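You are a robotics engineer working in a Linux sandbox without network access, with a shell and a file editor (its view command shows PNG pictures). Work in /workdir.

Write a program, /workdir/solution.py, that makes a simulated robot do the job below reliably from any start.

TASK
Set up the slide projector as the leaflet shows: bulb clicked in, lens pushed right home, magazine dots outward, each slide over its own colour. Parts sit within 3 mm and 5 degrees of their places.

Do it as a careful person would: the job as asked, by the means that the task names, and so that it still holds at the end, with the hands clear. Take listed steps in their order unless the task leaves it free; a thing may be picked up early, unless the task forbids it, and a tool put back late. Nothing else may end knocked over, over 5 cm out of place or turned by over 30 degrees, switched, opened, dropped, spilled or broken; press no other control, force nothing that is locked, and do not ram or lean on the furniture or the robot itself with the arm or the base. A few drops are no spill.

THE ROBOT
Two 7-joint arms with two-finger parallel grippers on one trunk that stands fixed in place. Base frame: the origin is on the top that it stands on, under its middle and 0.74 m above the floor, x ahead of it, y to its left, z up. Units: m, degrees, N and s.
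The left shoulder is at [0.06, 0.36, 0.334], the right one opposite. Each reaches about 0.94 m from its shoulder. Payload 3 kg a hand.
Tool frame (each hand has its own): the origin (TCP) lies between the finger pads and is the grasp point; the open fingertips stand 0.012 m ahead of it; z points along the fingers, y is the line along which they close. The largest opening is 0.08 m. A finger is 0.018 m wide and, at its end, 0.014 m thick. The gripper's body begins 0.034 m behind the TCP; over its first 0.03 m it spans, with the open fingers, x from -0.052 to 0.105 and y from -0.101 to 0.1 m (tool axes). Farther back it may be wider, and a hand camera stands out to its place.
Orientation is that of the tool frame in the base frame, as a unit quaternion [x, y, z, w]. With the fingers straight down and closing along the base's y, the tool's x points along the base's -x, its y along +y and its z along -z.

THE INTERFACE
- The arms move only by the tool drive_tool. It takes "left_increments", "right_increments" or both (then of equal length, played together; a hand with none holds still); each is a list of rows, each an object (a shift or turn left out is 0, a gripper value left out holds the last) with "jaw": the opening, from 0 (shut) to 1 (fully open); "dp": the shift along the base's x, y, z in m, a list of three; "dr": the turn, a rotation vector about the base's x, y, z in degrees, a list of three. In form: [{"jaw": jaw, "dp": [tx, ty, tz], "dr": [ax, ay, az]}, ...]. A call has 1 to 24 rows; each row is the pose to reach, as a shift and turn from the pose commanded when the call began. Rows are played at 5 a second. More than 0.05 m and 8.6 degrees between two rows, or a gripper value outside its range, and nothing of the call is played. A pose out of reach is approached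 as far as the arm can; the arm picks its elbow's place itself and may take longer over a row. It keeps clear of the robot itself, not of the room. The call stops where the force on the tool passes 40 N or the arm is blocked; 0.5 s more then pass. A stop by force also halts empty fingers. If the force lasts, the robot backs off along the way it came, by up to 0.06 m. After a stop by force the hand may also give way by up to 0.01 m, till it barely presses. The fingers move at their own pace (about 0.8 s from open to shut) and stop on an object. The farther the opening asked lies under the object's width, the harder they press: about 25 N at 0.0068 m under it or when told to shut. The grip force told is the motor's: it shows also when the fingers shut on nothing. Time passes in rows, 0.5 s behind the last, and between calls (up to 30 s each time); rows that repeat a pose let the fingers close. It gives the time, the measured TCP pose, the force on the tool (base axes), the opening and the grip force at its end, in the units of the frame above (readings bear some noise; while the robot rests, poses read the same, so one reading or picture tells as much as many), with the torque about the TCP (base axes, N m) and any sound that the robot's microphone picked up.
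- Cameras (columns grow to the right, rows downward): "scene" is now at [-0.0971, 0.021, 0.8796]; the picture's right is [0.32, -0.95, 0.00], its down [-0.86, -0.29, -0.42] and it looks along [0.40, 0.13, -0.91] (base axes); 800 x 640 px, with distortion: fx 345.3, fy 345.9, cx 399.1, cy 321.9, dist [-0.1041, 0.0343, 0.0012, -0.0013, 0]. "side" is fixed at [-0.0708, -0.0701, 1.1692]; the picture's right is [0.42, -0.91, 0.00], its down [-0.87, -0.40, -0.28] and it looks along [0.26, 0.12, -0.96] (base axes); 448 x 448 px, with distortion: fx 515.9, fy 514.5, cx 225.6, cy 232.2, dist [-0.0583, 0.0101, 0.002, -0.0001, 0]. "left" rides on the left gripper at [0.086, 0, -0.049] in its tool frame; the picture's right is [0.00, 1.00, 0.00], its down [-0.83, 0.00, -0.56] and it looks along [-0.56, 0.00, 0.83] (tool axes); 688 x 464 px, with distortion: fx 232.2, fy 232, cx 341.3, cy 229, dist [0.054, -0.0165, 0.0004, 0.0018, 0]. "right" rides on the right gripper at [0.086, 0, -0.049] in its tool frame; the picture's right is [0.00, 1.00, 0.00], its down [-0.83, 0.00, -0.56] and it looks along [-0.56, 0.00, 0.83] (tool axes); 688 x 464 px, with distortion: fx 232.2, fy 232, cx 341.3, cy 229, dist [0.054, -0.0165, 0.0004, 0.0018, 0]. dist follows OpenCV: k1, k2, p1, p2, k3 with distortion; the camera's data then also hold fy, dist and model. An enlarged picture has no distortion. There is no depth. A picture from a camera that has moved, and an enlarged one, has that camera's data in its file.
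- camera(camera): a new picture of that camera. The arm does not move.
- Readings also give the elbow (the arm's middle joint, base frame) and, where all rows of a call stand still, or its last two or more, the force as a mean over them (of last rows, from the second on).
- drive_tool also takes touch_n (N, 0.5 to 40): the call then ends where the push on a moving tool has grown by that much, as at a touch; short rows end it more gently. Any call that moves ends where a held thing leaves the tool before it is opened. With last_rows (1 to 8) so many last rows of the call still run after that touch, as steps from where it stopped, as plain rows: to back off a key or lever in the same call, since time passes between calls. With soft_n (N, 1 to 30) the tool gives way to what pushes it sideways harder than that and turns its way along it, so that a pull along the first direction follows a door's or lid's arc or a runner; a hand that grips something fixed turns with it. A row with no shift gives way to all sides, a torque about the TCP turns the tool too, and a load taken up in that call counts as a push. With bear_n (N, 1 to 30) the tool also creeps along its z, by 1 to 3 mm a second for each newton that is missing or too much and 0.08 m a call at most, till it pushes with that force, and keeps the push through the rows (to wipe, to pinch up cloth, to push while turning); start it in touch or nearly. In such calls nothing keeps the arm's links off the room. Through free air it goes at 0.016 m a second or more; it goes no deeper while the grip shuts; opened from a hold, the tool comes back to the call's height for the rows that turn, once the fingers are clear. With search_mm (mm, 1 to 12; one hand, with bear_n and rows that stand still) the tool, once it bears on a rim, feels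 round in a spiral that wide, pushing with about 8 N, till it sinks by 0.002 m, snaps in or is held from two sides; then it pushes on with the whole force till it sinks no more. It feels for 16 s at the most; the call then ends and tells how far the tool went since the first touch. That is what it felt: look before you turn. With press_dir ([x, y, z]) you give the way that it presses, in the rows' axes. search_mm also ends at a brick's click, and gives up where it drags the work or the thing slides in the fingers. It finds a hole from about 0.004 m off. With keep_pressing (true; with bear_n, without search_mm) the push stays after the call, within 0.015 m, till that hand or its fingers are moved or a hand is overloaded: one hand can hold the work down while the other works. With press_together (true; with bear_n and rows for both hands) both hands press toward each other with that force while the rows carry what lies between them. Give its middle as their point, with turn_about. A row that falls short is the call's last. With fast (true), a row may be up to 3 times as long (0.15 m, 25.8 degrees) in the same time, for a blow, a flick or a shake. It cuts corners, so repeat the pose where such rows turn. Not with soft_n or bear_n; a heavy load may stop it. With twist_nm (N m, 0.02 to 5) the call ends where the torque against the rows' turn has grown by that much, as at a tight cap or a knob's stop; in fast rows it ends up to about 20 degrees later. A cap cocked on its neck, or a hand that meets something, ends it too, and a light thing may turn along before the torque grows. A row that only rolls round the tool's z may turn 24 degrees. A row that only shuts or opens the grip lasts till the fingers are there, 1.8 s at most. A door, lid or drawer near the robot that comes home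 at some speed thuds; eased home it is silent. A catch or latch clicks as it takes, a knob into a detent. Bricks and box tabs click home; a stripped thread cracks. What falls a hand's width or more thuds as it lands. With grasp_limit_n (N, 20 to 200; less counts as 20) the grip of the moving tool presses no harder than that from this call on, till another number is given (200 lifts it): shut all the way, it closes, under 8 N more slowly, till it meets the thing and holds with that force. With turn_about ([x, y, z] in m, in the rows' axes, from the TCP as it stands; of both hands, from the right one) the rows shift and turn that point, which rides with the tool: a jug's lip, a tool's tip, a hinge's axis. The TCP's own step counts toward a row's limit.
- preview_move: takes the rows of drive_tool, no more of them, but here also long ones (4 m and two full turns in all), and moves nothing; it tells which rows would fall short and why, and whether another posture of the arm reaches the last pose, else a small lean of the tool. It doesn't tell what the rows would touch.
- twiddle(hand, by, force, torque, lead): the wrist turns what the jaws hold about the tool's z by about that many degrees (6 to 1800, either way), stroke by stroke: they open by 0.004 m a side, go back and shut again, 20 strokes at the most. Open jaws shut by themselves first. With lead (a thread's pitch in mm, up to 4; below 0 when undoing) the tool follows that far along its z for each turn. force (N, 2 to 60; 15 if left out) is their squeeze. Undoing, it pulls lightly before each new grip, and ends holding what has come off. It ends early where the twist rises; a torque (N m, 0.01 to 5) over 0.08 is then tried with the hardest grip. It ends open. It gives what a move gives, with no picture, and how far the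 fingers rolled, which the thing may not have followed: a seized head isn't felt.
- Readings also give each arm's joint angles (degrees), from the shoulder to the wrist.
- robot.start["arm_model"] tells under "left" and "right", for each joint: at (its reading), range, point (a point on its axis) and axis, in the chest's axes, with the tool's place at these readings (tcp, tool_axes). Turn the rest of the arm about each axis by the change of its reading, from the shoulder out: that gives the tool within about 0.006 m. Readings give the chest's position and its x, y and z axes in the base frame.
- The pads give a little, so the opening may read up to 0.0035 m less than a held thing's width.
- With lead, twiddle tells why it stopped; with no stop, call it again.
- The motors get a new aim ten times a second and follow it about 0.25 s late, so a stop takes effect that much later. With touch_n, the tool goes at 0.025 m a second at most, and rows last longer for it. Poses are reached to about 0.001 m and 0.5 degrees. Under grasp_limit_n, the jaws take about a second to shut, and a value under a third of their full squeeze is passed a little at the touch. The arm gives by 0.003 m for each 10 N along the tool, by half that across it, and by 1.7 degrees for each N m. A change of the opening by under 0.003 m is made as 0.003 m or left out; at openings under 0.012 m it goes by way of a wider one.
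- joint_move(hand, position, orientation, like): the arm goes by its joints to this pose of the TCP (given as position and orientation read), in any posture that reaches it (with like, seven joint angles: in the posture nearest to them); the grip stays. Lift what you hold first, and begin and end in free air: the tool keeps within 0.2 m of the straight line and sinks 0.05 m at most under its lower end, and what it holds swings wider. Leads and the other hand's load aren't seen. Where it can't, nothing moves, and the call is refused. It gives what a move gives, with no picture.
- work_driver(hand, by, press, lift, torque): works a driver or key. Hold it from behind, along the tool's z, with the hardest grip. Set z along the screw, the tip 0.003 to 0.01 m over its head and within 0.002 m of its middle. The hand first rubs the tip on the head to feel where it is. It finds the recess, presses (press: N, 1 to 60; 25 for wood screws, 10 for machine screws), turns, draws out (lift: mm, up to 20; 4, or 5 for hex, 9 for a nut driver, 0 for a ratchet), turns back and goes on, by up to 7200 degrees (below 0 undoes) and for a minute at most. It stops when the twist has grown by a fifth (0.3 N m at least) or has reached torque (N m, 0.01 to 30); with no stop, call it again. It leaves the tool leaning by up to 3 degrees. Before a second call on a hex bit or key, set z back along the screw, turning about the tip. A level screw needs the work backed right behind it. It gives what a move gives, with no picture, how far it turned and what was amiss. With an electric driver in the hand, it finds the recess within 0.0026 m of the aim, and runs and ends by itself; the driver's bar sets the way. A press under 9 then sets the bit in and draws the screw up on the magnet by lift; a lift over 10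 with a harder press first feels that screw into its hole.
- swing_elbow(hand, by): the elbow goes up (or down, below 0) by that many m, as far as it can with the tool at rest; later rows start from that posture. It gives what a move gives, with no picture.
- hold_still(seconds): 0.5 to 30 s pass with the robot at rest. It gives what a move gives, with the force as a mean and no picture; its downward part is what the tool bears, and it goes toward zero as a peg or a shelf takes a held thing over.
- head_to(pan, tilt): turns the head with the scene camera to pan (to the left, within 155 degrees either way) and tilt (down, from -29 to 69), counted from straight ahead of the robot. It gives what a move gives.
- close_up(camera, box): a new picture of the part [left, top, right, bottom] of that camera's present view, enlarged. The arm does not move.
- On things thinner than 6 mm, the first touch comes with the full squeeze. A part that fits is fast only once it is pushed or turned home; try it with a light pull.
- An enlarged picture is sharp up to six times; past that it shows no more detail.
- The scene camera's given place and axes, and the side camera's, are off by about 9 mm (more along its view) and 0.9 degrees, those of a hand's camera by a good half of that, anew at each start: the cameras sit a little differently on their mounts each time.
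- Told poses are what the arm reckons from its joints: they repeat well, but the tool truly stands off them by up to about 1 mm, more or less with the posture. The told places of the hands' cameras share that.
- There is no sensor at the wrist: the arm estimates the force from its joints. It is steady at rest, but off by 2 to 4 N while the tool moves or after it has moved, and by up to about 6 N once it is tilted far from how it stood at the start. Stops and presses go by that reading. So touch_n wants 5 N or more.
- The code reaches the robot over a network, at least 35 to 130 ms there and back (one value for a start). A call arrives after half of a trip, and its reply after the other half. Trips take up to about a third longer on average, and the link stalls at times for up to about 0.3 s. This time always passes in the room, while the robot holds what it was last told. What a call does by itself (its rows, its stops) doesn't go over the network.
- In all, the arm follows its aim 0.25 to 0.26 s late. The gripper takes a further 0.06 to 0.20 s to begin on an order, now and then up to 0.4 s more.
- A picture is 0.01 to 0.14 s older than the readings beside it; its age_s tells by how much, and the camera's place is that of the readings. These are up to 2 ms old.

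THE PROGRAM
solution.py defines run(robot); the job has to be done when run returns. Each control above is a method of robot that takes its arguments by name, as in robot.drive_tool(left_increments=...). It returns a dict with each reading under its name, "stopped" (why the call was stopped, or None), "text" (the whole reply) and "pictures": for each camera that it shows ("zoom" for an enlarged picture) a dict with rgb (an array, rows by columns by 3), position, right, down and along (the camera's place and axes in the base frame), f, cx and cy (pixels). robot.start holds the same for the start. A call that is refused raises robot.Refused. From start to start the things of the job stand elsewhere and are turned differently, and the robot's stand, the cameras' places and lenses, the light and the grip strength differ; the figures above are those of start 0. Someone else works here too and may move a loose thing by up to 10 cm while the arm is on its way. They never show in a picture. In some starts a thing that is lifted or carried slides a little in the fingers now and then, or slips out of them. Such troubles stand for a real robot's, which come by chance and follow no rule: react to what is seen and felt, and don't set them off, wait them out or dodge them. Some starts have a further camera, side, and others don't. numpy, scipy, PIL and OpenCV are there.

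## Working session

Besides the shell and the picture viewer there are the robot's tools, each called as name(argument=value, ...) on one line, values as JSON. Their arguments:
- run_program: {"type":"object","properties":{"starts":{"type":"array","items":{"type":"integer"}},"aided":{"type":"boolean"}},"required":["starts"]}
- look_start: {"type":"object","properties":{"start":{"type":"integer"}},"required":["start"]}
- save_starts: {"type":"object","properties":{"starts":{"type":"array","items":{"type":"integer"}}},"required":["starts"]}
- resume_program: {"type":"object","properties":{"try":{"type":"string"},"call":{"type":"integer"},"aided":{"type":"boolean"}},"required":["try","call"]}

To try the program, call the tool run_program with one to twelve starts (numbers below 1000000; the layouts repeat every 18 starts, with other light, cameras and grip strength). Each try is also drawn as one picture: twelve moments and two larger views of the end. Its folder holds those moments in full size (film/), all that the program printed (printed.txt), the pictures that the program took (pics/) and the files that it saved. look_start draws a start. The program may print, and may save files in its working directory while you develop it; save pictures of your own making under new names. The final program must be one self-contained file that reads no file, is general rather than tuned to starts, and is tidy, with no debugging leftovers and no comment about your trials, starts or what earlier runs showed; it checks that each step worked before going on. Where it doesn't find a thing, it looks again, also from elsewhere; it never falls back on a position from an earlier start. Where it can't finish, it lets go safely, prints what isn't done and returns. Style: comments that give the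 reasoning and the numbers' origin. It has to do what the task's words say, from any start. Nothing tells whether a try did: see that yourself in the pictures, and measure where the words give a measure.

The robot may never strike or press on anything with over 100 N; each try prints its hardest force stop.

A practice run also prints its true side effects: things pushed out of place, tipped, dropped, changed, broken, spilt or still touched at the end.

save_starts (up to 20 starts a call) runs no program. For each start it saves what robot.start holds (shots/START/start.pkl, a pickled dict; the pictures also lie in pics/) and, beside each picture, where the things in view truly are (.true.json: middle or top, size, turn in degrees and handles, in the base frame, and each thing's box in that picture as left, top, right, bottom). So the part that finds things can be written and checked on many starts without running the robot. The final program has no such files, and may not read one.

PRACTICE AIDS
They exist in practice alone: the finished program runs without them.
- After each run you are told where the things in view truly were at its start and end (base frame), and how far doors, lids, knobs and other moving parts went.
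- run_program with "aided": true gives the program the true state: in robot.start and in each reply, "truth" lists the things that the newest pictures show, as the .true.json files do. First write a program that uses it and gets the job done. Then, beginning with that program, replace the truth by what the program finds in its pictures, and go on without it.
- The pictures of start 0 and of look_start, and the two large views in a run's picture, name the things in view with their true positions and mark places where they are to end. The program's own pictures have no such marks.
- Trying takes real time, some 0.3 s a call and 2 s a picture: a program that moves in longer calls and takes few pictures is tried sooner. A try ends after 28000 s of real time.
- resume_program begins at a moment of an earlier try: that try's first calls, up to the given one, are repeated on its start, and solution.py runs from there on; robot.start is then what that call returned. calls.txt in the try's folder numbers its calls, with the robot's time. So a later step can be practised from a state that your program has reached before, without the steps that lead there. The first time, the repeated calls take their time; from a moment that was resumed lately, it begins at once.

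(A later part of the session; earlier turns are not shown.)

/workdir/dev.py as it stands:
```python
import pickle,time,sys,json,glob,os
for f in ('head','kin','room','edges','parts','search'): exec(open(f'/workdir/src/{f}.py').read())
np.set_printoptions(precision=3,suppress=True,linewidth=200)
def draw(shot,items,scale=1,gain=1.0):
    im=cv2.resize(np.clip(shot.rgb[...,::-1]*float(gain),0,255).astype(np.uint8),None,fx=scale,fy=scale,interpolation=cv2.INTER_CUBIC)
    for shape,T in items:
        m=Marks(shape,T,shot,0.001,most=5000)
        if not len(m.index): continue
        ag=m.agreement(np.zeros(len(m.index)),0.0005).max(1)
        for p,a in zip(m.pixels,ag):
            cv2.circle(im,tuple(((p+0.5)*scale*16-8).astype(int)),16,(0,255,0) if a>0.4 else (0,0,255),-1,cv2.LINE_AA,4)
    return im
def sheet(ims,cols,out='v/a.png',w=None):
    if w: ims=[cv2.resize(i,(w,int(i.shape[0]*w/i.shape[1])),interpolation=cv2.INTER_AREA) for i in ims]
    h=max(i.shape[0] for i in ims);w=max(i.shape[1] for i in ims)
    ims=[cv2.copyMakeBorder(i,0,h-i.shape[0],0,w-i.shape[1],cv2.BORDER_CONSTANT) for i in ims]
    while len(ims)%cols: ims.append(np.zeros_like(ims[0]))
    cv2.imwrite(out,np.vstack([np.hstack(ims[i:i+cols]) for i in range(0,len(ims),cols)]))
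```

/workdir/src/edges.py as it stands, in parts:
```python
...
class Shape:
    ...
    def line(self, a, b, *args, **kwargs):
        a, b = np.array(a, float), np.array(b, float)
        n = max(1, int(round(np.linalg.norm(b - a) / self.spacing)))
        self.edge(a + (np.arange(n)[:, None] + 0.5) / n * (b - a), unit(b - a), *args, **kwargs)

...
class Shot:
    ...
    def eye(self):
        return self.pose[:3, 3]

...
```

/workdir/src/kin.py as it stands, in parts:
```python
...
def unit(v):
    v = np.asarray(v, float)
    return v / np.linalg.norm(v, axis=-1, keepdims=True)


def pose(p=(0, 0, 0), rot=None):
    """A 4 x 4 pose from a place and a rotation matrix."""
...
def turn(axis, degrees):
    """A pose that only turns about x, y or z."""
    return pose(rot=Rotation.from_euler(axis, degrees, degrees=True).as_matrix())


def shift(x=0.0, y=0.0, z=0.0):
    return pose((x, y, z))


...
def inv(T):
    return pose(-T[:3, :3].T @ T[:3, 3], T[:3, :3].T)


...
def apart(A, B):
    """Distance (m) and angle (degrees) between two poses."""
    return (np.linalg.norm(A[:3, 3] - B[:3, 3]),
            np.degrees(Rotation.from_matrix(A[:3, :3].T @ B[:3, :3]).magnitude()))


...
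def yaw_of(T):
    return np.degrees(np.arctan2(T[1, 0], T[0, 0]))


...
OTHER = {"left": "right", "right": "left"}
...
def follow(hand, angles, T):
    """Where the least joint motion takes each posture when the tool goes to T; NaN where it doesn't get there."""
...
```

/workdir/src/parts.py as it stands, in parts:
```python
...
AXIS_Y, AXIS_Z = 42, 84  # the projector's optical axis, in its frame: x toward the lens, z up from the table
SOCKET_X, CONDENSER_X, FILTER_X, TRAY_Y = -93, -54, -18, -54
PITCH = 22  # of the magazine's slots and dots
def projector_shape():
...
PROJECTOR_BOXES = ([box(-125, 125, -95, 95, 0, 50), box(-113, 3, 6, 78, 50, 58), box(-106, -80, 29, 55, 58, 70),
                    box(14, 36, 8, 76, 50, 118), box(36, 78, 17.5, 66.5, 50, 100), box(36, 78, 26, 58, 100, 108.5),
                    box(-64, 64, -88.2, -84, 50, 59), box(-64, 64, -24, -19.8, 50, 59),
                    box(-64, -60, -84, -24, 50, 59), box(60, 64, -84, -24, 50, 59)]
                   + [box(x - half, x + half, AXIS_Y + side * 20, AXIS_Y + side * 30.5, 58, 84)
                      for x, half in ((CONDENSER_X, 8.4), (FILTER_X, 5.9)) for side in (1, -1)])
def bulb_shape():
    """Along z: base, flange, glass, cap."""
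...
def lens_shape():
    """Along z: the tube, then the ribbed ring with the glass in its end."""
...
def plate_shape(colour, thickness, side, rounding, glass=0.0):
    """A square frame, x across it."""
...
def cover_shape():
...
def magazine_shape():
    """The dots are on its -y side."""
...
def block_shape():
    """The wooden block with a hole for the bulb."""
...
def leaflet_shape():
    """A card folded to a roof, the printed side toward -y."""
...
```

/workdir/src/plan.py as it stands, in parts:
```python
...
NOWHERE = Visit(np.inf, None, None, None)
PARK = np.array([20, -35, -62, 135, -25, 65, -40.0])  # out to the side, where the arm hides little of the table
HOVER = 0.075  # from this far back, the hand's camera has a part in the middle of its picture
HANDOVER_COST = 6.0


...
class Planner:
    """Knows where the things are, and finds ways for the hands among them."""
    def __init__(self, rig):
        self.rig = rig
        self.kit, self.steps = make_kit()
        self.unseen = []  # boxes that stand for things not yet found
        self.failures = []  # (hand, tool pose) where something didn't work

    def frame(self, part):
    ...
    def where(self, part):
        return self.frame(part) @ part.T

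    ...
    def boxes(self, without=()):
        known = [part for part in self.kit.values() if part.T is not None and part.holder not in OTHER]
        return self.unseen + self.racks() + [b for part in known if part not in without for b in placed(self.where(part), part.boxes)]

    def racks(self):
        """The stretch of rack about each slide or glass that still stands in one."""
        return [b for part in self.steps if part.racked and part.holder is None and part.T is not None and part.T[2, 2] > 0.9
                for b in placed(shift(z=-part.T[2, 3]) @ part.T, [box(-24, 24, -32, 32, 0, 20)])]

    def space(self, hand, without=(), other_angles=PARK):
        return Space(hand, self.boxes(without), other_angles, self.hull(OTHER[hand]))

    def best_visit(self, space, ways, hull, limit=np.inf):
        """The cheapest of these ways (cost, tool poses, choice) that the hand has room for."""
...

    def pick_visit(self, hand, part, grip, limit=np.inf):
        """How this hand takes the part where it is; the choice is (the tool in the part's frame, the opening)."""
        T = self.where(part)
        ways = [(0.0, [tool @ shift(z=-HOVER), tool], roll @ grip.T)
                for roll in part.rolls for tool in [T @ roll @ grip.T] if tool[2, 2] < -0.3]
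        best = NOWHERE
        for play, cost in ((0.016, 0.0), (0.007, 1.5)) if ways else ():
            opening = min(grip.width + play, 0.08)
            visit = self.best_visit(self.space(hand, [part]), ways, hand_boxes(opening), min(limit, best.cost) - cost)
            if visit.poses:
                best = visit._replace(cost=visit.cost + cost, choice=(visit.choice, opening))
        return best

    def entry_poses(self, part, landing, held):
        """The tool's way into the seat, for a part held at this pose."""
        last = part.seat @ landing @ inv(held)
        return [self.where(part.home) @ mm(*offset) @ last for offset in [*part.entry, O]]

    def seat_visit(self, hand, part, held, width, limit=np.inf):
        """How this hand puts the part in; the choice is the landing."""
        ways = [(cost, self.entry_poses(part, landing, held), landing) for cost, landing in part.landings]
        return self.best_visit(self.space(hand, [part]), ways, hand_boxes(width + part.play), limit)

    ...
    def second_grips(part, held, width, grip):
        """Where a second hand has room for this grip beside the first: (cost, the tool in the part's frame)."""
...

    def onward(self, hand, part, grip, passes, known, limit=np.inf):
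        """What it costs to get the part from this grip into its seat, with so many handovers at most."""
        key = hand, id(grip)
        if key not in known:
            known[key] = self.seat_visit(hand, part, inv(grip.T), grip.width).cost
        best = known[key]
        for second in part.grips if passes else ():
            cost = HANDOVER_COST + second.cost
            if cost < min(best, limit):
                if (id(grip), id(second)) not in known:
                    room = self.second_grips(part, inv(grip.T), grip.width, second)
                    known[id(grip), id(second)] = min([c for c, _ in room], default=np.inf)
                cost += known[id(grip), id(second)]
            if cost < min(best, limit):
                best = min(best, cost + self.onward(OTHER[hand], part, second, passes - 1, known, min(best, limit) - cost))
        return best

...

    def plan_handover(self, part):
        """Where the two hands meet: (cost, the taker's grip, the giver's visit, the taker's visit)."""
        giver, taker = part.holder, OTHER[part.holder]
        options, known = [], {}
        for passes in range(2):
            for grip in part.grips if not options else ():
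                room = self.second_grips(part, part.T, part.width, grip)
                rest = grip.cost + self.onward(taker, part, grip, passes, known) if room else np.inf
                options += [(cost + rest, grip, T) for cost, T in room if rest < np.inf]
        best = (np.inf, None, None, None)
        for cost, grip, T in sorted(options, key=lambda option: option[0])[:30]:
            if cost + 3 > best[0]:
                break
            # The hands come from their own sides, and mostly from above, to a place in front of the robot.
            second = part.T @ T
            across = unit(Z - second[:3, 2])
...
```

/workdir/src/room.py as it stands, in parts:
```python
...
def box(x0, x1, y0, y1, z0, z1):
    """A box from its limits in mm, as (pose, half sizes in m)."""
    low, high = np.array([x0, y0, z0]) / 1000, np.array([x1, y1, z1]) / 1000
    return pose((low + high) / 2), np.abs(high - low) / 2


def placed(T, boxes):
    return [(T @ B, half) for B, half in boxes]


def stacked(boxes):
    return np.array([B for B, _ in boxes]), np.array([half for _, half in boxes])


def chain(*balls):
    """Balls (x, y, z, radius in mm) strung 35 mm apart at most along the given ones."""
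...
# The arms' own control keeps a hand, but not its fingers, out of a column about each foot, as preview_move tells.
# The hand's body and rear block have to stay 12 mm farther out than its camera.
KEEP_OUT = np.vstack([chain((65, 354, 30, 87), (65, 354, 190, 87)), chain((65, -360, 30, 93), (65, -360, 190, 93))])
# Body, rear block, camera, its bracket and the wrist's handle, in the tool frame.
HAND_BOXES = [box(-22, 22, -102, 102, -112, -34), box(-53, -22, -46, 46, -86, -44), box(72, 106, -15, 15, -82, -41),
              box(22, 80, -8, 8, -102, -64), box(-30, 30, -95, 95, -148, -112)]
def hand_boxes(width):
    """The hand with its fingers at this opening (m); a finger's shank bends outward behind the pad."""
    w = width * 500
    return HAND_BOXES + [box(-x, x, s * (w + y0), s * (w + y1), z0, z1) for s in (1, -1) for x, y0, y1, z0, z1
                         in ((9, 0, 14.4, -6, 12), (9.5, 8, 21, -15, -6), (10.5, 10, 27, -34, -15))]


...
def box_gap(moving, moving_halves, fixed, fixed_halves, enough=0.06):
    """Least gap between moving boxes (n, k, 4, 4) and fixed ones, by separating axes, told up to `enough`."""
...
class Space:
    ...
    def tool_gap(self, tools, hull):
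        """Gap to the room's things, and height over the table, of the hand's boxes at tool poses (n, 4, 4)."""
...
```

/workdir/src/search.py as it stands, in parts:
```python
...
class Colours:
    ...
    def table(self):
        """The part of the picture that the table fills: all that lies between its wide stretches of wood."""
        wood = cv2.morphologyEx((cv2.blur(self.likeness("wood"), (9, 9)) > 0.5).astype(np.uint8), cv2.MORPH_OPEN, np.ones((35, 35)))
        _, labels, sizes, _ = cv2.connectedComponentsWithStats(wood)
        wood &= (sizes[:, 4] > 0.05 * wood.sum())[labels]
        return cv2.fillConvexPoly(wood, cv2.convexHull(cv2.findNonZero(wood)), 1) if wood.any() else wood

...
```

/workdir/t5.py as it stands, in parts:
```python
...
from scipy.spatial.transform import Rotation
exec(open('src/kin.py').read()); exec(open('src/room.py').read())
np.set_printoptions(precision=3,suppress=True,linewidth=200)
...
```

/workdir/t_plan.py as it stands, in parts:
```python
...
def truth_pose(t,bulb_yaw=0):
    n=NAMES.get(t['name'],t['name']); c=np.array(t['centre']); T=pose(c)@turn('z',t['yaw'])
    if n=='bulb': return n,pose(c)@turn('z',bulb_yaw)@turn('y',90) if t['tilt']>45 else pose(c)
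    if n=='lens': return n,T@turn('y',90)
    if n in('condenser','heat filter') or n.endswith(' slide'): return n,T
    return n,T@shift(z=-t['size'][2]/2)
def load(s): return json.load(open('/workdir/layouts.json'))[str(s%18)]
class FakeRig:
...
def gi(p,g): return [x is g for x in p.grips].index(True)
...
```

```bash
cd /workdir && python3 - <<'E'
s=open('src/room.py').read()
s=s.replace("""# The hand's body and rear block have to stay 12 mm farther out than its camera.
KEEP_OUT = np.vstack([chain((65, 354, 30, 87), (65, 354, 190, 87)), chain((65, -360, 30, 93), (65, -360, 190, 93))])""",
"""# The hand's body and rear block have to stay 12 mm farther out than its camera. The columns are set 5 mm too
# slim here, since narrow ways are avoided anyway and the control itself is asked before each approach.
KEEP_OUT = np.vstack([chain((65, 354, 30, 82), (65, 354, 190, 82)), chain((65, -360, 30, 88), (65, -360, 190, 88))])""")
open('src/room.py','w').write(s)
E
cat > t24.py <<'E'
from t_plan import *
s=int(sys.argv[1]); name=sys.argv[2]
P=Planner(FakeRig()); th=load(s)
for t in th.values():
    n,T=truth_pose(t,t.get('azimuth',0))
    if n in P.kit: P.kit[n].T=T
for p in P.steps:
    if p.name==name: break
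    p.holder,p.T=p.home,p.seat
print('at',p.T[:3,3],yaw_of(p.T),'seat',(P.where(p.home)@p.seat)[:3,3],yaw_of(P.where(p.home)))
for i,g in enumerate(p.grips):
    out=[]
    for h in OTHER:
        sp=P.space(h,[p]); tools=np.array([p.T@r@g.T for r in p.rolls])
        gap,low=sp.tool_gap(tools,hand_boxes(g.width+0.007)); gp=np.minimum(gap,low).max()
        tools=np.array([P.entry_poses(p,l,inv(g.T))[-1] for _,l in p.landings]); gs=sp.tool_gap(tools,hand_boxes(g.width+p.play))[0].max()
        out+=[P.pick_visit(h,p,g).cost,P.seat_visit(h,p,inv(g.T),g.width).cost]
    if gp>-0.01 or gs>-0.002: print(i,'w%.0f'%(g.width*1000),(g.T[:3,3]*1000).round(),g.T[:3,2].round(2),'cam',g.T[:3,0].round(1),'gaps %.0f %.0f'%(gp*1000,gs*1000),'L %.1f %.1f R %.1f %.1f'%tuple(out))
E
export OMP_NUM_THREADS=1; python3 t24.py 0 condenser; python3 t24.py 0 cover; python3 t24.py 12 lens;  python3 t24.py 6 "green slide"
```

```text
at [0.21 0.4  0.03] -82.0 seat [0.166 0.199 0.084] -6.000000000000001
0 w10 [ 0.  0. 23.] [ 0.  0. -1.] cam [0. 1. 0.] gaps 3 -3 L inf inf R inf inf
10 w52 [ 0.  0. 19.] [ 0.  0. -1.] cam [-1.  0.  0.] gaps -46 7 L inf inf R inf 2.6
11 w52 [ 1.  0. 19.] [-0.26  0.   -0.97] cam [-1.   0.   0.3] gaps -46 5 L inf inf R inf 2.7
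12 w52 [-1.  0. 19.] [ 0.26  0.   -0.97] cam [-1.   0.  -0.3] gaps -44 3 L inf inf R inf 9.1
15 w52 [ 0.  0. 19.] [ 0.  0. -1.] cam [1. 0. 0.] gaps -46 7 L inf inf R inf 1.8
16 w52 [-1.  0. 19.] [ 0.26  0.   -0.97] cam [1.  0.  0.3] gaps -44 5 L inf inf R inf 8.7
17 w52 [ 1.  0. 19.] [-0.26  0.   -0.97] cam [ 1.   0.  -0.3] gaps -46 3 L inf inf R inf 3.1
22 w10 [ 0. 22. 22.] [ 0.   -0.71 -0.71] cam [ 0.   0.7 -0.7] gaps -56 1 L inf 12.8 R inf 15.7
23 w10 [ 0. 22. 23.] [ 0.   -0.5  -0.87] cam [ 0.   0.9 -0.5] gaps -43 2 L inf 17.3 R inf 12.0
25 w10 [ 0. 22. 22.] [ 0.   -0.71 -0.71] cam [ 0.  -0.7  0.7] gaps -32 3 L inf 10.9 R inf 14.6
26 w10 [ 0. 23. 22.] [ 0.   -0.87 -0.5 ] cam [ 0.  -0.5  0.9] gaps -50 3 L inf 9.4 R inf inf
27 w10 [ 0. 22. 23.] [ 0.   -0.5  -0.87] cam [ 0.  -0.9  0.5] gaps -14 2 L inf 17.2 R inf 10.9
32 w10 [  0. -22.  22.] [ 0.    0.71 -0.71] cam [0.  0.7 0.7] gaps -74 3 L inf 4.9 R inf 8.6
33 w10 [  0. -23.  22.] [ 0.    0.87 -0.5 ] cam [0.  0.5 0.9] gaps -85 3 L inf 3.4 R inf inf
34 w10 [  0. -22.  23.] [ 0.    0.5  -0.87] cam [0.  0.9 0.5] gaps -54 2 L inf 11.2 R inf 4.9
35 w10 [  0. -22.  22.] [ 0.    0.71 -0.71] cam [ 0.  -0.7 -0.7] gaps -74 1 L inf 6.8 R inf 9.7
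36 w10 [  0. -22.  23.] [ 0.    0.5  -0.87] cam [ 0.  -0.9 -0.5] gaps -72 2 L inf 11.3 R inf 6.0
at [0.343 0.424 0.   ] -12.0 seat [0.165 0.2   0.05 ] -6.000000000000001
0 w14 [ 0.  0. 92.] [ 0.  0. -1.] cam [-1.  0.  0.] gaps 60 8 L inf inf R inf 1.9
1 w14 [ 0.  0. 92.] [ 0.  0. -1.] cam [1. 0. 0.] gaps 60 8 L inf inf R inf 1.9
2 w14 [ 1.  0. 95.] [-0.26  0.   -0.97] cam [-1.   0.   0.3] gaps 60 18 L 3.3 inf R inf 2.8
3 w14 [-1.  0. 95.] [ 0.26  0.   -0.97] cam [-1.   0.  -0.3] gaps 60 18 L 10.8 inf R inf 1.2
4 w14 [ 1.  0. 95.] [-0.5   0.   -0.87] cam [-0.9  0.   0.5] gaps 60 20 L 1.7 inf R inf 1.8
5 w14 [-1.  0. 95.] [ 0.5   0.   -0.87] cam [-0.9  0.  -0.5] gaps 58 19 L inf inf R inf 1.3
6 w14 [-1.  0. 95.] [ 0.26  0.   -0.97] cam [1.  0.  0.3] gaps 60 18 L 10.4 inf R inf 2.8
7 w14 [ 1.  0. 95.] [-0.26  0.   -0.97] cam [ 1.   0.  -0.3] gaps 60 18 L 4.6 inf R inf 1.2
8 w14 [-1.  0. 95.] [ 0.5   0.   -0.87] cam [0.9 0.  0.5] gaps 60 20 L inf inf R inf 1.8
9 w14 [ 1.  0. 95.] [-0.5   0.   -0.87] cam [ 0.9  0.  -0.5] gaps 60 19 L 2.5 inf R inf 1.3
10 w50 [ 0.  0. 92.] [ 0.  0. -1.] cam [0. 1. 0.] gaps 60 14 L inf inf R inf inf
11 w50 [ 0.  0. 92.] [ 0.  0. -1.] cam [ 0. -1.  0.] gaps 60 14 L inf inf R inf inf
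at [ 0.439 -0.03   0.023] 105.00000000000001 seat [ 0.192 -0.024  0.084] -179.0
0 w46 [ 5.  0. 21.] [-1.  0.  0.] cam [0. 0. 1.] gaps -21 8 L inf 2.8 R inf 5.0
1 w46 [ 5.  0. 20.] [-0.97  0.    0.26] cam [0.3 0.  1. ] gaps -16 -0 L inf inf R inf inf
2 w46 [ 5.  0. 22.] [-0.97  0.   -0.26] cam [-0.3  0.   1. ] gaps -26 -2 L inf inf R inf inf
7 w46 [ 5.  0. 21.] [-1.  0.  0.] cam [ 0.  0. -1.] gaps -21 2 L inf 5.6 R inf 7.4
8 w46 [ 5.  0. 22.] [-0.97  0.   -0.26] cam [ 0.3  0.  -1. ] gaps -26 6 L inf 2.2 R inf 6.5
10 w46 [ 5.  0. 23.] [-0.87  0.   -0.5 ] cam [ 0.5  0.  -0.9] gaps -33 5 L inf inf R inf inf
12 w46 [ 4.  0. 23.] [-0.71  0.   -0.71] cam [ 0.7  0.  -0.7] gaps -35 4 L inf inf R inf inf
15 w36 [  5.   0. -21.] [-0.94  0.    0.34] cam [0.3 0.  0.9] gaps -4 -16 L inf inf R inf inf
19 w36 [  5.   0. -21.] [-0.94  0.    0.34] cam [-0.3  0.  -0.9] gaps -4 -33 L inf inf R inf inf
at [ 0.268 -0.483  0.029] -85.0 seat [ 0.253 -0.258  0.079] -92.99999999999999
0 w3 [ 0.  0. 22.] [ 0.  0. -1.] cam [0. 1. 0.] gaps 19 2 L inf 4.8 R 12.6 inf
1 w3 [ 0. -1. 22.] [ 0.    0.26 -0.97] cam [0.  1.  0.3] gaps 17 0 L inf inf R 15.9 inf
2 w3 [ 0.  1. 22.] [ 0.   -0.26 -0.97] cam [ 0.   1.  -0.3] gaps 17 0 L inf inf R 10.8 inf
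3 w3 [ 0. -1. 22.] [ 0.    0.5  -0.87] cam [0.  0.9 0.5] gaps 13 -3 L inf inf R inf inf
4 w3 [ 0.  1. 22.] [ 0.   -0.5  -0.87] cam [ 0.   0.9 -0.5] gaps 16 -3 L inf inf R 4.4 inf
5 w3 [ 0.  0. 22.] [ 0.  0. -1.] cam [ 0. -1.  0.] gaps 19 2 L inf 4.8 R 12.8 inf
6 w3 [ 0.  1. 22.] [ 0.   -0.26 -0.97] cam [ 0.  -1.   0.3] gaps 17 0 L inf inf R 10.8 inf
7 w3 [ 0. -1. 22.] [ 0.    0.26 -0.97] cam [ 0.  -1.  -0.3] gaps 17 0 L inf inf R 16.2 inf
8 w3 [ 0.  1. 22.] [ 0.   -0.5  -0.87] cam [ 0.  -0.9  0.5] gaps 16 -3 L inf inf R 3.5 inf
9 w3 [ 0. -1. 22.] [ 0.    0.5  -0.87] cam [ 0.  -0.9 -0.5] gaps 13 -3 L inf inf R inf inf
10 w50 [ 0.  0. 18.] [ 0.  0. -1.] cam [-1.  0.  0.] gaps 15 7 L inf 1.8 R 13.9 inf
11 w50 [ 1.  0. 18.] [-0.26  0.   -0.97] cam [-1.   0.   0.3] gaps 13 5 L inf 9.2 R inf inf
12 w50 [-1.  0. 18.] [ 0.26  0.   -0.97] cam [-1.   0.  -0.3] gaps 13 5 L inf 2.4 R 10.6 inf
13 w50 [ 1.  0. 18.] [-0.5   0.   -0.87] cam [-0.9  0.   0.5] gaps 12 -7 L inf inf R 3.7 inf
14 w50 [-1.  0. 18.] [ 0.5   0.   -0.87] cam [-0.9  0.  -0.5] gaps 10 -7 L inf inf R inf inf
15 w50 [ 0.  0. 18.] [ 0.  0. -1.] cam [1. 0. 0.] gaps 15 7 L inf 2.6 R 12.9 inf
16 w50 [-1.  0. 18.] [ 0.26  0.   -0.97] cam [1.  0.  0.3] gaps 13 5 L inf 3.2 R 14.6 inf
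17 w50 [ 1.  0. 18.] [-0.26  0.   -0.97] cam [ 1.   0.  -0.3] gaps 13 5 L inf 8.4 R inf inf
18 w50 [-1.  0. 18.] [ 0.5   0.   -0.87] cam [0.9 0.  0.5] gaps 10 -7 L inf inf R inf inf
19 w50 [ 1.  0. 18.] [-0.5   0.   -0.87] cam [ 0.9  0.  -0.5] gaps 12 -7 L inf inf R 4.3 inf
22 w3 [ 0. 21. 21.] [ 0.   -0.71 -0.71] cam [ 0.   0.7 -0.7] gaps 4 -19 L inf inf R 1.9 inf
23 w3 [ 0. 20. 22.] [ 0.   -0.5  -0.87] cam [ 0.   0.9 -0.5] gaps 16 -8 L inf inf R 3.7 inf
25 w3 [ 0. 21. 21.] [ 0.   -0.71 -0.71] cam [ 0.  -0.7  0.7] gaps 15 -24 L inf inf R 1.2 inf
26 w3 [ 0. 22. 20.] [ 0.   -0.87 -0.5 ] cam [ 0.  -0.5  0.9] gaps 16 -38 L inf inf R 0.9 inf
27 w3 [ 0. 20. 22.] [ 0.   -0.5  -0.87] cam [ 0.  -0.9  0.5] gaps 16 -9 L inf inf R 2.8 inf
34 w3 [  0. -20.  22.] [ 0.    0.5  -0.87] cam [0.  0.9 0.5] gaps -4 -9 L inf inf R inf inf
36 w3 [  0. -20.  22.] [ 0.    0.5  -0.87] cam [ 0.  -0.9 -0.5] gaps -4 -8 L inf inf R inf inf
```

```bash
cd /workdir && cat > src/kit.py <<'E'


# ---------------------------------------------------------------- how each part is held and where it goes
Grip = namedtuple("Grip", "T width cost")  # the tool in the part's frame, and the part's width there
PAD = 0.003  # the pads' middle lies this far ahead of the TCP, and 9 mm behind the fingertips
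SAME = np.eye(4)
HALF_TURN = turn("z", 180)
ROUND_ABOUT = [turn("z", angle) for angle in range(0, 360, 12)]
COLOURS = ("red", "white", "blue", "yellow", "green")  # as the leaflet has them, from the projector's back
STEEP = (0, 10, -10, 20, -20, 29, -29, 40, -40, 52, -52)  # the camera meets the table at 30, the rear block at 53


def mm(x=0.0, y=0.0, z=0.0):
    return shift(x / 1000, y / 1000, z / 1000)


def grips(at, closing, approach, width, leans=(0,), cost=0.0, pad=(0, 0)):
    """Grips on this point of a part, either way round, leaning about the closing line.

    The point lies in the pads' middle, or else so many mm off it along the tool's x and z.
    """
    return [Grip(pose(np.array(at) / 1000, np.column_stack([np.cross(y, approach), y, approach]))
                 @ turn("y", lean) @ mm(-pad[0], 0, -pad[1]) @ shift(z=-PAD), width / 1000, cost + (lean / 40) ** 2)
            for y in (closing, -closing) for lean in leans]


class Part:
    """A thing on the table, with the stances in which it may rest there, the usual one first.

    `rolls` lists the turns that leave a round part as it was. `grips` serve to put a part in, `spare` ones only
    to get it out of a tight place. `seat` is its place in the frame of its `home`, and `entry` gives the offsets
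    (mm) by which it gets there, from far to near. `landings` are the poses, relative to the seat, in which it
    may be let go, each with a cost, and `play` is how far (m) the fingers open for that.
    """

    def __init__(self, name, shape, boxes, stances=(SAME,), grips=(), spare=(), rolls=(SAME,),
                 home=None, seat=None, entry=(), landings=None, play=0.008):
        self.name, self.shape, self.boxes, self.stances, self.rolls = name, shape, boxes, stances, rolls
        self.grips, self.spare = ([grip for grip in some if self.clears(grip)] for some in (grips, spare))
        self.home, self.seat, self.entry, self.play = home, seat, entry, play
        self.landings = landings or [(0.0, roll) for roll in rolls]
        self.holder = None  # the hand that holds it, or its home once it is put in
        self.T = None  # its pose, relative to the holder if it has one
        self.width = None  # between the fingers that hold it

    def clears(self, grip):
        boxes, halves = stacked(HAND_BOXES)
        return box_gap((grip.T @ boxes)[None], halves, *stacked(self.boxes))[0] > 0.003


class Plate(Part):
    """A slide or glass. It goes in the way round that it stands in its rack, unless that is hard."""

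    def __init__(self, name, colour, size, rounding, glass, by_faces, by_edges, **seating):
        thickness, side = size
        top, leans = side / 2 - 6, (0, 15, -15, 30, -30)  # the fingers' shanks then stay above its neighbours
        holds = grips((0, 0, top), X, -Z, thickness, leans, by_faces) + grips((0, 0, top - 4), Y, -Z, side, leans, by_edges)
        holds += grips((0, 0, -top), X, Z, thickness, (0,), by_faces + 2)
        spare = []
        for way in (1, -1):
            holds += grips((0, way * top, top), X, unit(-Z - way * Y), thickness, (0, 15, -15), by_faces + 2)
            spare += grips((0, way * top, top), X, -Z, thickness, (0, 12, -12, 24, -24), by_faces + 3)
            spare += grips((0, way * top, top), X, unit(-Z - way * Y), thickness, (7, -7, 25, -25), by_faces + 3)
            # If it lies flat, the fingertips take its edges just clear of the table.
            for closing in (Y, Z):
                spare += grips((way * (10 - thickness / 2), 0, 0), closing, -way * X, side, (0,), 6)
        # In its rack it stands 4 mm above the table.
        stances = [mm(z=side / 2 + 4), mm(z=thickness / 2) @ turn("y", 90)]
        super().__init__(name, plate_shape(colour, thickness, side, rounding, glass),
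                         [box(-thickness / 2, thickness / 2, -side / 2, side / 2, -side / 2, side / 2)], stances, holds, spare,
                         landings=[(0.0, SAME), (6.0, HALF_TURN)], play=0.005, **seating)


def make_kit():
    """All the things by name, the easiest to tell first, and the parts in the leaflet's order."""
    projector = Part("projector", projector_shape(), PROJECTOR_BOXES)
    bulb = Part("bulb", bulb_shape(), [box(-14, 14, -14, 14, -17.6, 28.5), box(-8, 8, -8, 8, -28.5, -17.6)],
                stances=[mm(z=14) @ turn("y", -90), mm(z=36.6)], rolls=ROUND_ABOUT,
                grips=grips((0, 0, 14), Y, -Z, 28) + grips((2, 0, 5), Y, -X, 28, (0, 12, -12, 25, -25, 45, -45), 1)
                + grips((4, 0, 12), Y, -X, 28, (52, -52), 2),
                spare=[grip for z, width in ((16, 28), (-5, 28), (-17, 25)) for grip in grips((3, 0, z), Y, -X, width, STEEP, 3)]
                + [grip for x in (0, 5, -5) for grip in grips(O, Z, -X, 57, (0,), 3, (x, 5))],
                home=projector, seat=mm(SOCKET_X, AXIS_Y, 87.3), entry=[(0, 0, 45), (0, 0, 16)])
    condenser, heat_filter = (
        Plate(name, colour, (thickness, 52), 0.8, 20, 2, 0, home=projector, seat=mm(x, AXIS_Y, AXIS_Z), entry=[(0, 0, 68), (0, 0, 31)])
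        for name, colour, thickness, x in (("condenser", "grey", 10, CONDENSER_X), ("heat filter", "jade", 5, FILTER_X)))
    cover = Part("cover", cover_shape(), [box(-62, 62, -40, 40, 0, 78), box(-25, 25, -7, 7, 78, 96)],
                 grips=grips((0, 0, 89), Y, -Z, 14) + grips((0, 0, 92), Y, -Z, 14, (15, -15, 30, -30), 0.5)
                 + grips((0, 0, 89), X, -Z, 50, (0,), 1.5), spare=grips((0, 0, 92), X, -Z, 50, (15, -15, 30, -30), 3),
                 home=projector, seat=mm(-55, AXIS_Y, 50), entry=[(0, 0, 90), (0, 0, 74)], landings=[(0.0, SAME), (0.0, HALF_TURN)])
    lens = Part("lens", lens_shape(), [box(-18, 18, -18, 18, -36, 4), box(-23, 23, -23, 23, 4, 36)],
                stances=[mm(z=23) @ turn("y", -90)], rolls=ROUND_ABOUT,
                grips=grips((2, 0, 21), Y, -X, 46, (0, 15, -15, 30, -30, 45, -45)),
                spare=grips((2, 0, -15), Y, -X, 36, STEEP, 3) + grips((2, 0, 0), Z, -X, 72, (0,), 4),
                home=projector, seat=mm(74, AXIS_Y, AXIS_Z) @ turn("y", 90), entry=[(48, 0, 45), (48, 0, 0), (44, 0, 0)])
    # The cover stands in the way of the hand's body, so the magazine lands on its outer edge, leaning outward.
    magazine = Part("magazine", magazine_shape(), [box(-59, 59, -29, 29, 0, 28)],
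                    grips=grips((33, 0, 24), Y, -Z, 58, (0, 10, -10)) + grips((-25, 0, 22), Y, -Z, 58, (0, 25, -25), 3),
                    spare=[grip for x in (0, 30, -30) for grip in grips((x, 0, 20), Y, -Z, 58, (0, 20, -20, 40, -40), 3)],
                    home=projector, seat=mm(0, TRAY_Y, 50), entry=[(0, 0, 60), (0, 0, 15)], play=0.009,
                    landings=[(lean / 8, mm(0, -28.6) @ turn("x", lean) @ mm(0, 29)) for lean in (7, 9, 11)])
    red, white, blue, yellow, green = slides = [
        Plate(colour + " slide", colour, (3, 50), 1, 0, 0, 6, home=magazine, seat=mm(PITCH * (k - 2), 0, 29), entry=[(0, 0, 70), (0, 0, 29)])
        for k, colour in enumerate(COLOURS)]
    slope = np.degrees(np.arctan2(265, 148.5))
    leaflet = Part("leaflet", leaflet_shape(), placed(mm(0, -96.5) @ turn("x", slope), [box(-210, 210, 0, 304, -25, 3)])
                   + [box(-210, 210, -40, 100, 0, 95), box(-210, 210, 10, 100, 0, 190), box(-210, 210, 45, 100, 0, 268)])
    block = Part("lamp block", block_shape(), [box(-30, 30, -30, 30, 0, 19)])
    things = [leaflet, projector, cover, magazine, lens, red, blue, yellow, green, heat_filter, white, condenser, bulb, block]
    return {part.name: part for part in things}, [bulb, condenser, heat_filter, cover, lens, magazine, *slides]
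E
python3 - <<'E'
s=open('/workdir/src/plan.py').read()
s=s.replace("""HANDOVER_COST = 6.0
""","""HANDOVER_COST, RELAY_COST = 6.0, 11.0  # for a change of grip: from hand to hand, or by way of the table
""")
s=s.replace("""        self.failures = []  # (hand, tool pose) where something didn't work
""","""        self.racks = {}  # for each slide or glass, the stretch of rack that it was found in
        self.bare = np.zeros((0, 2))  # points of the table with nothing near them
        self.failures = []  # (hand, tool pose) where something didn't work
""")
a=s.index("        known = [part for part in self.kit"); b=s.index("    def space(")
s=s[:a]+"""        known = [part for part in self.kit.values() if part.T is not None and part.holder not in OTHER and part not in without]
        return self.unseen + list(self.racks.values()) + [b for part in known for b in placed(self.where(part), part.boxes)]

"""+s[b:]
a=s.index("    def pick_visit("); b=s.index("    def entry_poses(")
s=s[:a]+'''    def pick_visit(self, space, part, T, grip, limit=np.inf):
        """How a hand takes the part if it lies at T; the choice is (the tool in the part's frame, the opening)."""
        ways = [(0.0, [tool @ shift(z=-HOVER), tool], roll @ grip.T)
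                for roll in part.rolls for tool in [T @ roll @ grip.T] if tool[2, 2] < -0.3]
        best = NOWHERE
        for play, cost in ((0.016, 0.0), (0.007, 1.5)) if ways else ():
            opening = min(grip.width + play, 0.08)
            visit = self.best_visit(space, ways, hand_boxes(opening), min(limit, best.cost) - cost)
            if visit.poses:
                best = visit._replace(cost=visit.cost + cost, choice=(visit.choice, opening))
        return best

'''+s[b:]
a=s.index("    def onward("); b=s.index("    def plan_handover(")
s=s[:a]+'''    def onward(self, hand, part, grip, changes, known, limit=np.inf):
        """What it costs to get the part from this grip into its seat, with so many changes of grip at most."""
        key = hand, id(grip)
        if key not in known:
            fit_for_it = isinstance(part, Plate) or any(grip is other for other in part.grips)
            known[key] = self.seat_visit(hand, part, inv(grip.T), grip.width).cost if fit_for_it else np.inf
        best = known[key]
        if changes and not isinstance(part, Plate):
            return min(best, RELAY_COST)
        for second in part.grips if changes else ():
            cost = HANDOVER_COST + second.cost
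            if cost < min(best, limit):
                if (id(grip), id(second)) not in known:
                    room = self.second_grips(part, inv(grip.T), grip.width, second)
                    known[id(grip), id(second)] = min([c for c, _ in room], default=np.inf)
                cost += known[id(grip), id(second)]
            if cost < min(best, limit):
                best = min(best, cost + self.onward(OTHER[hand], part, second, changes - 1, known, min(best, limit) - cost))
        return best

    def plan_pick(self, part, without=(), aside=False):
        """The cheapest way to take a part, to put it in or just aside: (cost, hand, grip, visit)."""
        best, known, picks = (np.inf, None, None, None), {}, {}
        spaces = {hand: self.space(hand, [part, *without]) for hand in OTHER}
        for changes, some in itertools.product(range(3), (part.grips, part.spare)):
            for grip, hand in itertools.product(sorted(some, key=lambda grip: grip.cost), OTHER):
                # No seat costs less than one, and that much is always to come.
                room = best[0] - grip.cost - (0 if aside else 1 + changes * HANDOVER_COST)
                if room < 0.5 or (changes == 0 and some is part.spare and not isinstance(part, Plate)):
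                    continue
                if (hand, id(grip)) not in picks:
                    picks[hand, id(grip)] = self.pick_visit(spaces[hand], part, self.where(part), grip, room)
                visit = picks[hand, id(grip)]
                cost = grip.cost + visit.cost
                if visit.cost < room:
                    cost += 0 if aside else self.onward(hand, part, grip, changes, known, best[0] - cost)
                    if cost < best[0]:
                        best = (cost, hand, grip, visit)
        return best

    def plan_rest(self, part):
        """Where the hand puts its load down so that it can be taken anew; the choice is the part's pose there."""
        hand, held = part.holder, self.where(part)
        # It is put down in the stance nearest to how it is held.
        upright = max((stance @ roll for stance in part.stances for roll in part.rolls), key=lambda T: T[2, :3] @ held[2, :3])
        takers = sorted(((grip.cost + self.seat_visit(taker, part, inv(grip.T), grip.width).cost, taker, grip)
                         for taker in OTHER for grip in part.grips), key=lambda entry: entry[0])
        spaces = {taker: self.space(taker, [part]) for taker in OTHER}
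        rng, best, count = np.random.default_rng(len(self.failures)), NOWHERE, 0
        boxes, halves = stacked(part.boxes)
        for place in rng.permutation(self.bare)[:300]:
            T = shift(*place) @ turn("z", rng.uniform(0, 360)) @ upright
            if box_gap((T @ boxes)[None], halves, *spaces[hand].room)[0] < 0.04:
                continue
            tool = T @ inv(part.T)
            visit = self.best_visit(spaces[hand], [(0.0, [shift(z=0.06) @ tool, tool], T)],
                                    hand_boxes(min(part.width + 0.01, 0.08)), min(best.cost, 8))
            if visit.poses:
                rest, count = 30, count + 1  # any place is better than none
                for cost, taker, grip in takers:
                    limit = min(rest, best.cost - visit.cost) - cost
                    rest = min(rest, cost + self.pick_visit(spaces[taker], part, T, grip, limit).cost) if limit > 0.5 else rest
                best = min(best, visit._replace(cost=visit.cost + rest), key=lambda visit: visit.cost)
                if best.cost < takers[0][0] + 2 + count / 5:
                    break
        return best

'''+s[b:]
s=s.replace("for passes in range(2):","for changes in range(2):").replace("self.onward(taker, part, grip, passes, known)","self.onward(taker, part, grip, changes, known)")
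open('/workdir/src/plan.py','w').write(s)

s=open('/workdir/t_plan.py').read()
a=s.index("def gi(")
s=s[:a]+'''def gi(p,g): return [x is g for x in p.grips+p.spare].index(True)
def take(P,p,h,g,v): p.holder,p.T,p.width=h,inv(v.choice[0]),g.width; P.rig.w[h]=g.width; P.rig.q[h]=follow(h,v.angles,v.poses[-1])[0]
def rest(P,p):
    t=time.time(); v=P.plan_rest(p); P.rig.q[p.holder]=PARK; P.rig.w[p.holder]=.08
    if v.poses is None: return ' NO REST'
    p.holder,p.T=None,v.choice
    return ' => rest %s c %.1f (%.1fs) '%(v.choice[:2,3].round(2),v.cost,time.time()-t)
def simulate(P,p,depth=0):
    t=time.time(); c,h,g,v=P.plan_pick(p)
    if h is None:
        out='BLOCKED %.1fs'%(time.time()-t)
        for o in sorted([o for o in P.steps if o.holder is None and o is not p and not isinstance(o,Plate)],key=lambda o:apart(o.T,p.T)[0])[:2]:
            if depth==0 and P.plan_pick(p,[o])[1]:
                c,h,g,v=P.plan_pick(o,aside=True)
                if h:
                    take(P,o,h,g,v); out+=' move '+o.name+rest(P,o); c,o2=simulate(P,p,1); return 50+c,out+o2
        return 99,out+' NO PICK'
    out='%-5s g%d%s w%.0f pick %.1f tot %.1f (%.1fs)'%(h,gi(p,g),'s'*(gi(p,g)>=len(p.grips)),g.width*1000,v.cost,c,time.time()-t)
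    take(P,p,h,g,v)
    for _ in range(3):
        sv=P.seat_visit(p.holder,p,p.T,p.width) if isinstance(p,Plate) or gi(p,g)<len(p.grips) else NOWHERE
        if not isinstance(p,Plate):
            if sv.cost<=RELAY_COST or depth>1: break
            out+=rest(P,p)
            if p.holder: return 99,out
            return 20+c,out+simulate(P,p,depth+1)[1]
        if sv.cost<9: break
        t=time.time(); c2,g,give,tk=P.plan_handover(p)
        if sv.cost<HANDOVER_COST+c2: break
        if g is None: c=99; out+=' NO HANDOVER'; break
        out+=' -> g%d c %.1f give %.1f take %.1f (%.1fs)'%(gi(p,g),c2,give.cost,tk.cost,time.time()-t)
        P.rig.q[p.holder]=PARK; take(P,p,OTHER[p.holder],g,tk)
    P.rig.q[p.holder]=PARK
    return c,out+' seat %.1f'%sv.cost+(' FLIP' if sv.poses and isinstance(p,Plate) and sv.choice[0,0]<0 else '')
def setup(s):
    P=Planner(FakeRig()); th=load(s)
    for t in th.values():
        n,T=truth_pose(t,t.get('azimuth',0))
        if n in P.kit: P.kit[n].T=T
    for p in P.steps:
        if isinstance(p,Plate): P.racks[p]=placed(shift(z=-p.T[2,3])@p.T,[box(-23,23,-30,30,0,20)])[0]
    P.bare=np.array(list(itertools.product(np.arange(0.1,0.66,0.03),np.arange(-0.58,0.59,0.03))))
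    return P,th
if __name__=='__main__':
  thr=float(os.environ.get('THR',0))
  for s in map(int,sys.argv[1:]):
    P,th=setup(s)
    print('==',s,'proj',th['slide projector']['centre'][:2],th['slide projector']['yaw'])
    for p in P.steps[:int(os.environ.get('N',11))]:
        c,out=simulate(P,p)
        if c>thr: print('  %-12s'%p.name,out,flush=True)
        p.holder,p.T=p.home,p.seat
'''
open('/workdir/t_plan.py','w').write(s)
E
export OMP_NUM_THREADS=1; (N=6 THR=9 python3 t_plan.py 0 1 2 3 4 5 6 7 8 > o1.txt 2>&1 & N=6 THR=9 python3 t_plan.py 9 10 11 12 13 14 15 16 17 >o2.txt 2>&1; wait); cat o1.txt o2.txt
```

```text
== 0 proj [0.215, 0.152] -6.0
  bulb         left  g85s w57 pick 1.0 tot 15.0 (1.0s) => rest [0.58 0.5 ] c 10.2 (1.6s) left  g6 w28 pick 2.2 tot 9.8 (0.7s) seat 6.2
  condenser    BLOCKED 0.2s move cover => rest [0.43 0.35] c 4.7 (1.1s) left  g25 w10 pick 3.2 tot 18.2 (0.9s) seat 11.2 FLIP
  heat filter  right g34s w5 pick 4.0 tot 13.3 (0.8s) seat 4.0
== 1 proj [0.288, 0.007] -74.0
  bulb         BLOCKED 0.9s NO PICK
  magazine     right g4 w58 pick 3.3 tot 14.3 (1.3s) => rest [0.4  0.26] c 6.7 (1.0s) left  g1 w58 pick 0.8 tot 4.9 (0.6s) seat 3.7
== 2 proj [0.271, 0.219] -100.0
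  condenser    left  g25 w10 pick 3.5 tot 10.1 (0.8s) seat 2.4
  heat filter  left  g49s w5 pick 9.0 tot 36.2 (1.0s) -> g20 c 24.7 give 6.5 take 3.3 (0.6s) -> g13 c 15.9 give 7.4 take 4.5 (0.5s) seat 5.9
== 3 proj [0.331, 0.11] -107.0
  bulb         left  g33s w28 pick 5.3 tot 19.8 (2.0s) => rest [0.37 0.56] c 5.8 (4.1s) left  g14 w28 pick 0.7 tot 5.0 (0.8s) seat 2.2
  condenser    left  g48s w10 pick 3.8 tot 12.4 (0.4s) seat 3.6
== 4 proj [0.2, 0.019] 10.0
  bulb         left  g7 w28 pick 0.9 tot 14.1 (2.7s) => rest [0.64 0.56] c 11.6 (1.9s) left  g17 w28 pick 3.4 tot 10.6 (1.1s) seat 4.0
  condenser    right g0 w10 pick 2.3 tot 22.9 (0.6s) -> g20 c 23.1 give 7.5 take 5.2 (0.3s) -> g16 c 13.2 give 6.6 take 3.7 (0.9s) seat 5.0
== 5 proj [0.253, -0.03] 4.0
  bulb         left  g83s w57 pick 0.7 tot 14.7 (3.8s) => rest [0.37 0.5 ] c 7.1 (3.2s) left  g17 w28 pick 0.9 tot 6.4 (1.0s) seat 1.9
  condenser    right g27 w10 pick 2.3 tot 10.2 (1.3s) seat 3.8
  heat filter  right g13 w52 pick 5.7 tot 9.3 (1.9s) seat 3.4
== 6 proj [0.309, -0.217] -93.0
  heat filter  left  g0 w5 pick 3.4 tot 9.6 (1.8s) seat 3.9
  magazine     right g0 w58 pick 1.0 tot 12.0 (1.2s) => rest [0.37 0.14] c 6.5 (0.6s) left  g1 w58 pick 1.2 tot 5.0 (0.6s) seat 3.6
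== 7 proj [0.233, 0.094] -25.0
  bulb         left  g17 w28 pick 2.4 tot 9.9 (0.6s) seat 3.9
== 8 proj [0.287, 0.183] -8.0
  bulb         left  g17 w28 pick 2.7 tot 13.3 (2.7s) seat 7.1
== 9 proj [0.354, 0.034] -167.0
  bulb         right g60s w25 pick 2.9 tot 16.9 (1.4s) => rest [ 0.64 -0.55] c 7.7 (5.7s) right g12 w28 pick 1.3 tot 6.8 (0.7s) seat 4.0
== 10 proj [0.293, 0.167] -100.0
  condenser    right g23 w10 pick 3.4 tot 11.0 (0.8s) seat 3.2
  heat filter  right g36s w5 pick 3.2 tot 12.0 (0.6s) seat 3.5
== 11 proj [0.317, 0.22] -101.0
  bulb         left  g43s w28 pick 7.0 tot 21.5 (2.1s) => rest [ 0.43 -0.25] c 6.9 (5.0s) left  g6 w28 pick 1.4 tot 4.8 (1.5s) seat 2.2
  condenser    left  g49s w10 pick 4.6 tot 12.5 (0.8s) seat 2.6
  heat filter  left  g25 w5 pick 1.8 tot 26.2 (1.6s) -> g20 c 22.3 give 6.3 take 3.0 (0.6s) -> g11 c 15.3 give 8.0 take 5.5 (0.9s) seat 4.9
== 12 proj [0.265, 0.019] -179.0
  bulb         right g84s w57 pick 2.6 tot 16.6 (1.4s) => rest [ 0.49 -0.55] c 5.8 (4.1s) right g6 w28 pick 1.5 tot 4.4 (0.9s) seat 2.2
  lens         right g29s w72 pick 2.7 tot 17.7 (0.7s) => rest [0.4 0.2] c 6.0 (1.9s) left  g7 w46 pick 1.1 tot 3.4 (1.8s) seat 2.1
== 13 proj [0.258, -0.123] 89.0
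  bulb         left  g82s w57 pick 9.0 tot 23.0 (1.0s) => rest [0.52 0.53] c 8.3 (4.5s) left  g6 w28 pick 1.8 tot 7.7 (0.9s) seat 5.3
== 14 proj [0.287, 0.065] 178.0
  bulb         right g74s w25 pick 5.1 tot 19.4 (1.2s) => rest [ 0.55 -0.58] c 7.7 (3.5s) right g14 w28 pick 1.3 tot 5.5 (0.6s) seat 2.4
  lens         right g6 w46 pick 3.9 tot 9.6 (0.3s) seat 5.9
== 15 proj [0.304, 0.12] 100.0
  bulb         left  g82s w57 pick 6.4 tot 20.4 (1.1s) => rest [0.58 0.41] c 6.1 (4.6s) left  g6 w28 pick 2.7 tot 5.2 (0.8s) seat 1.5
== 16 proj [0.301, 0.177] -88.0
  bulb         left  g82s w57 pick 3.6 tot 17.6 (1.3s) => rest [ 0.55 -0.13] c 8.5 (4.6s) right g17 w28 pick 1.2 tot 6.5 (0.9s) seat 2.1
  condenser    right g6 w10 pick 4.4 tot 25.0 (0.7s) -> g20 c 21.8 give 6.9 take 4.9 (0.3s) -> g16 c 12.2 give 6.5 take 4.2 (1.0s) seat 3.9
  heat filter  right g36s w5 pick 1.8 tot 10.7 (0.5s) seat 3.5
  magazine     right g1 w58 pick 6.0 tot 10.6 (0.9s) seat 4.5
== 17 proj [0.3, 0.009] 175.0
  bulb         left  g17 w28 pick 10.6 tot 16.1 (1.7s) seat 1.6
```

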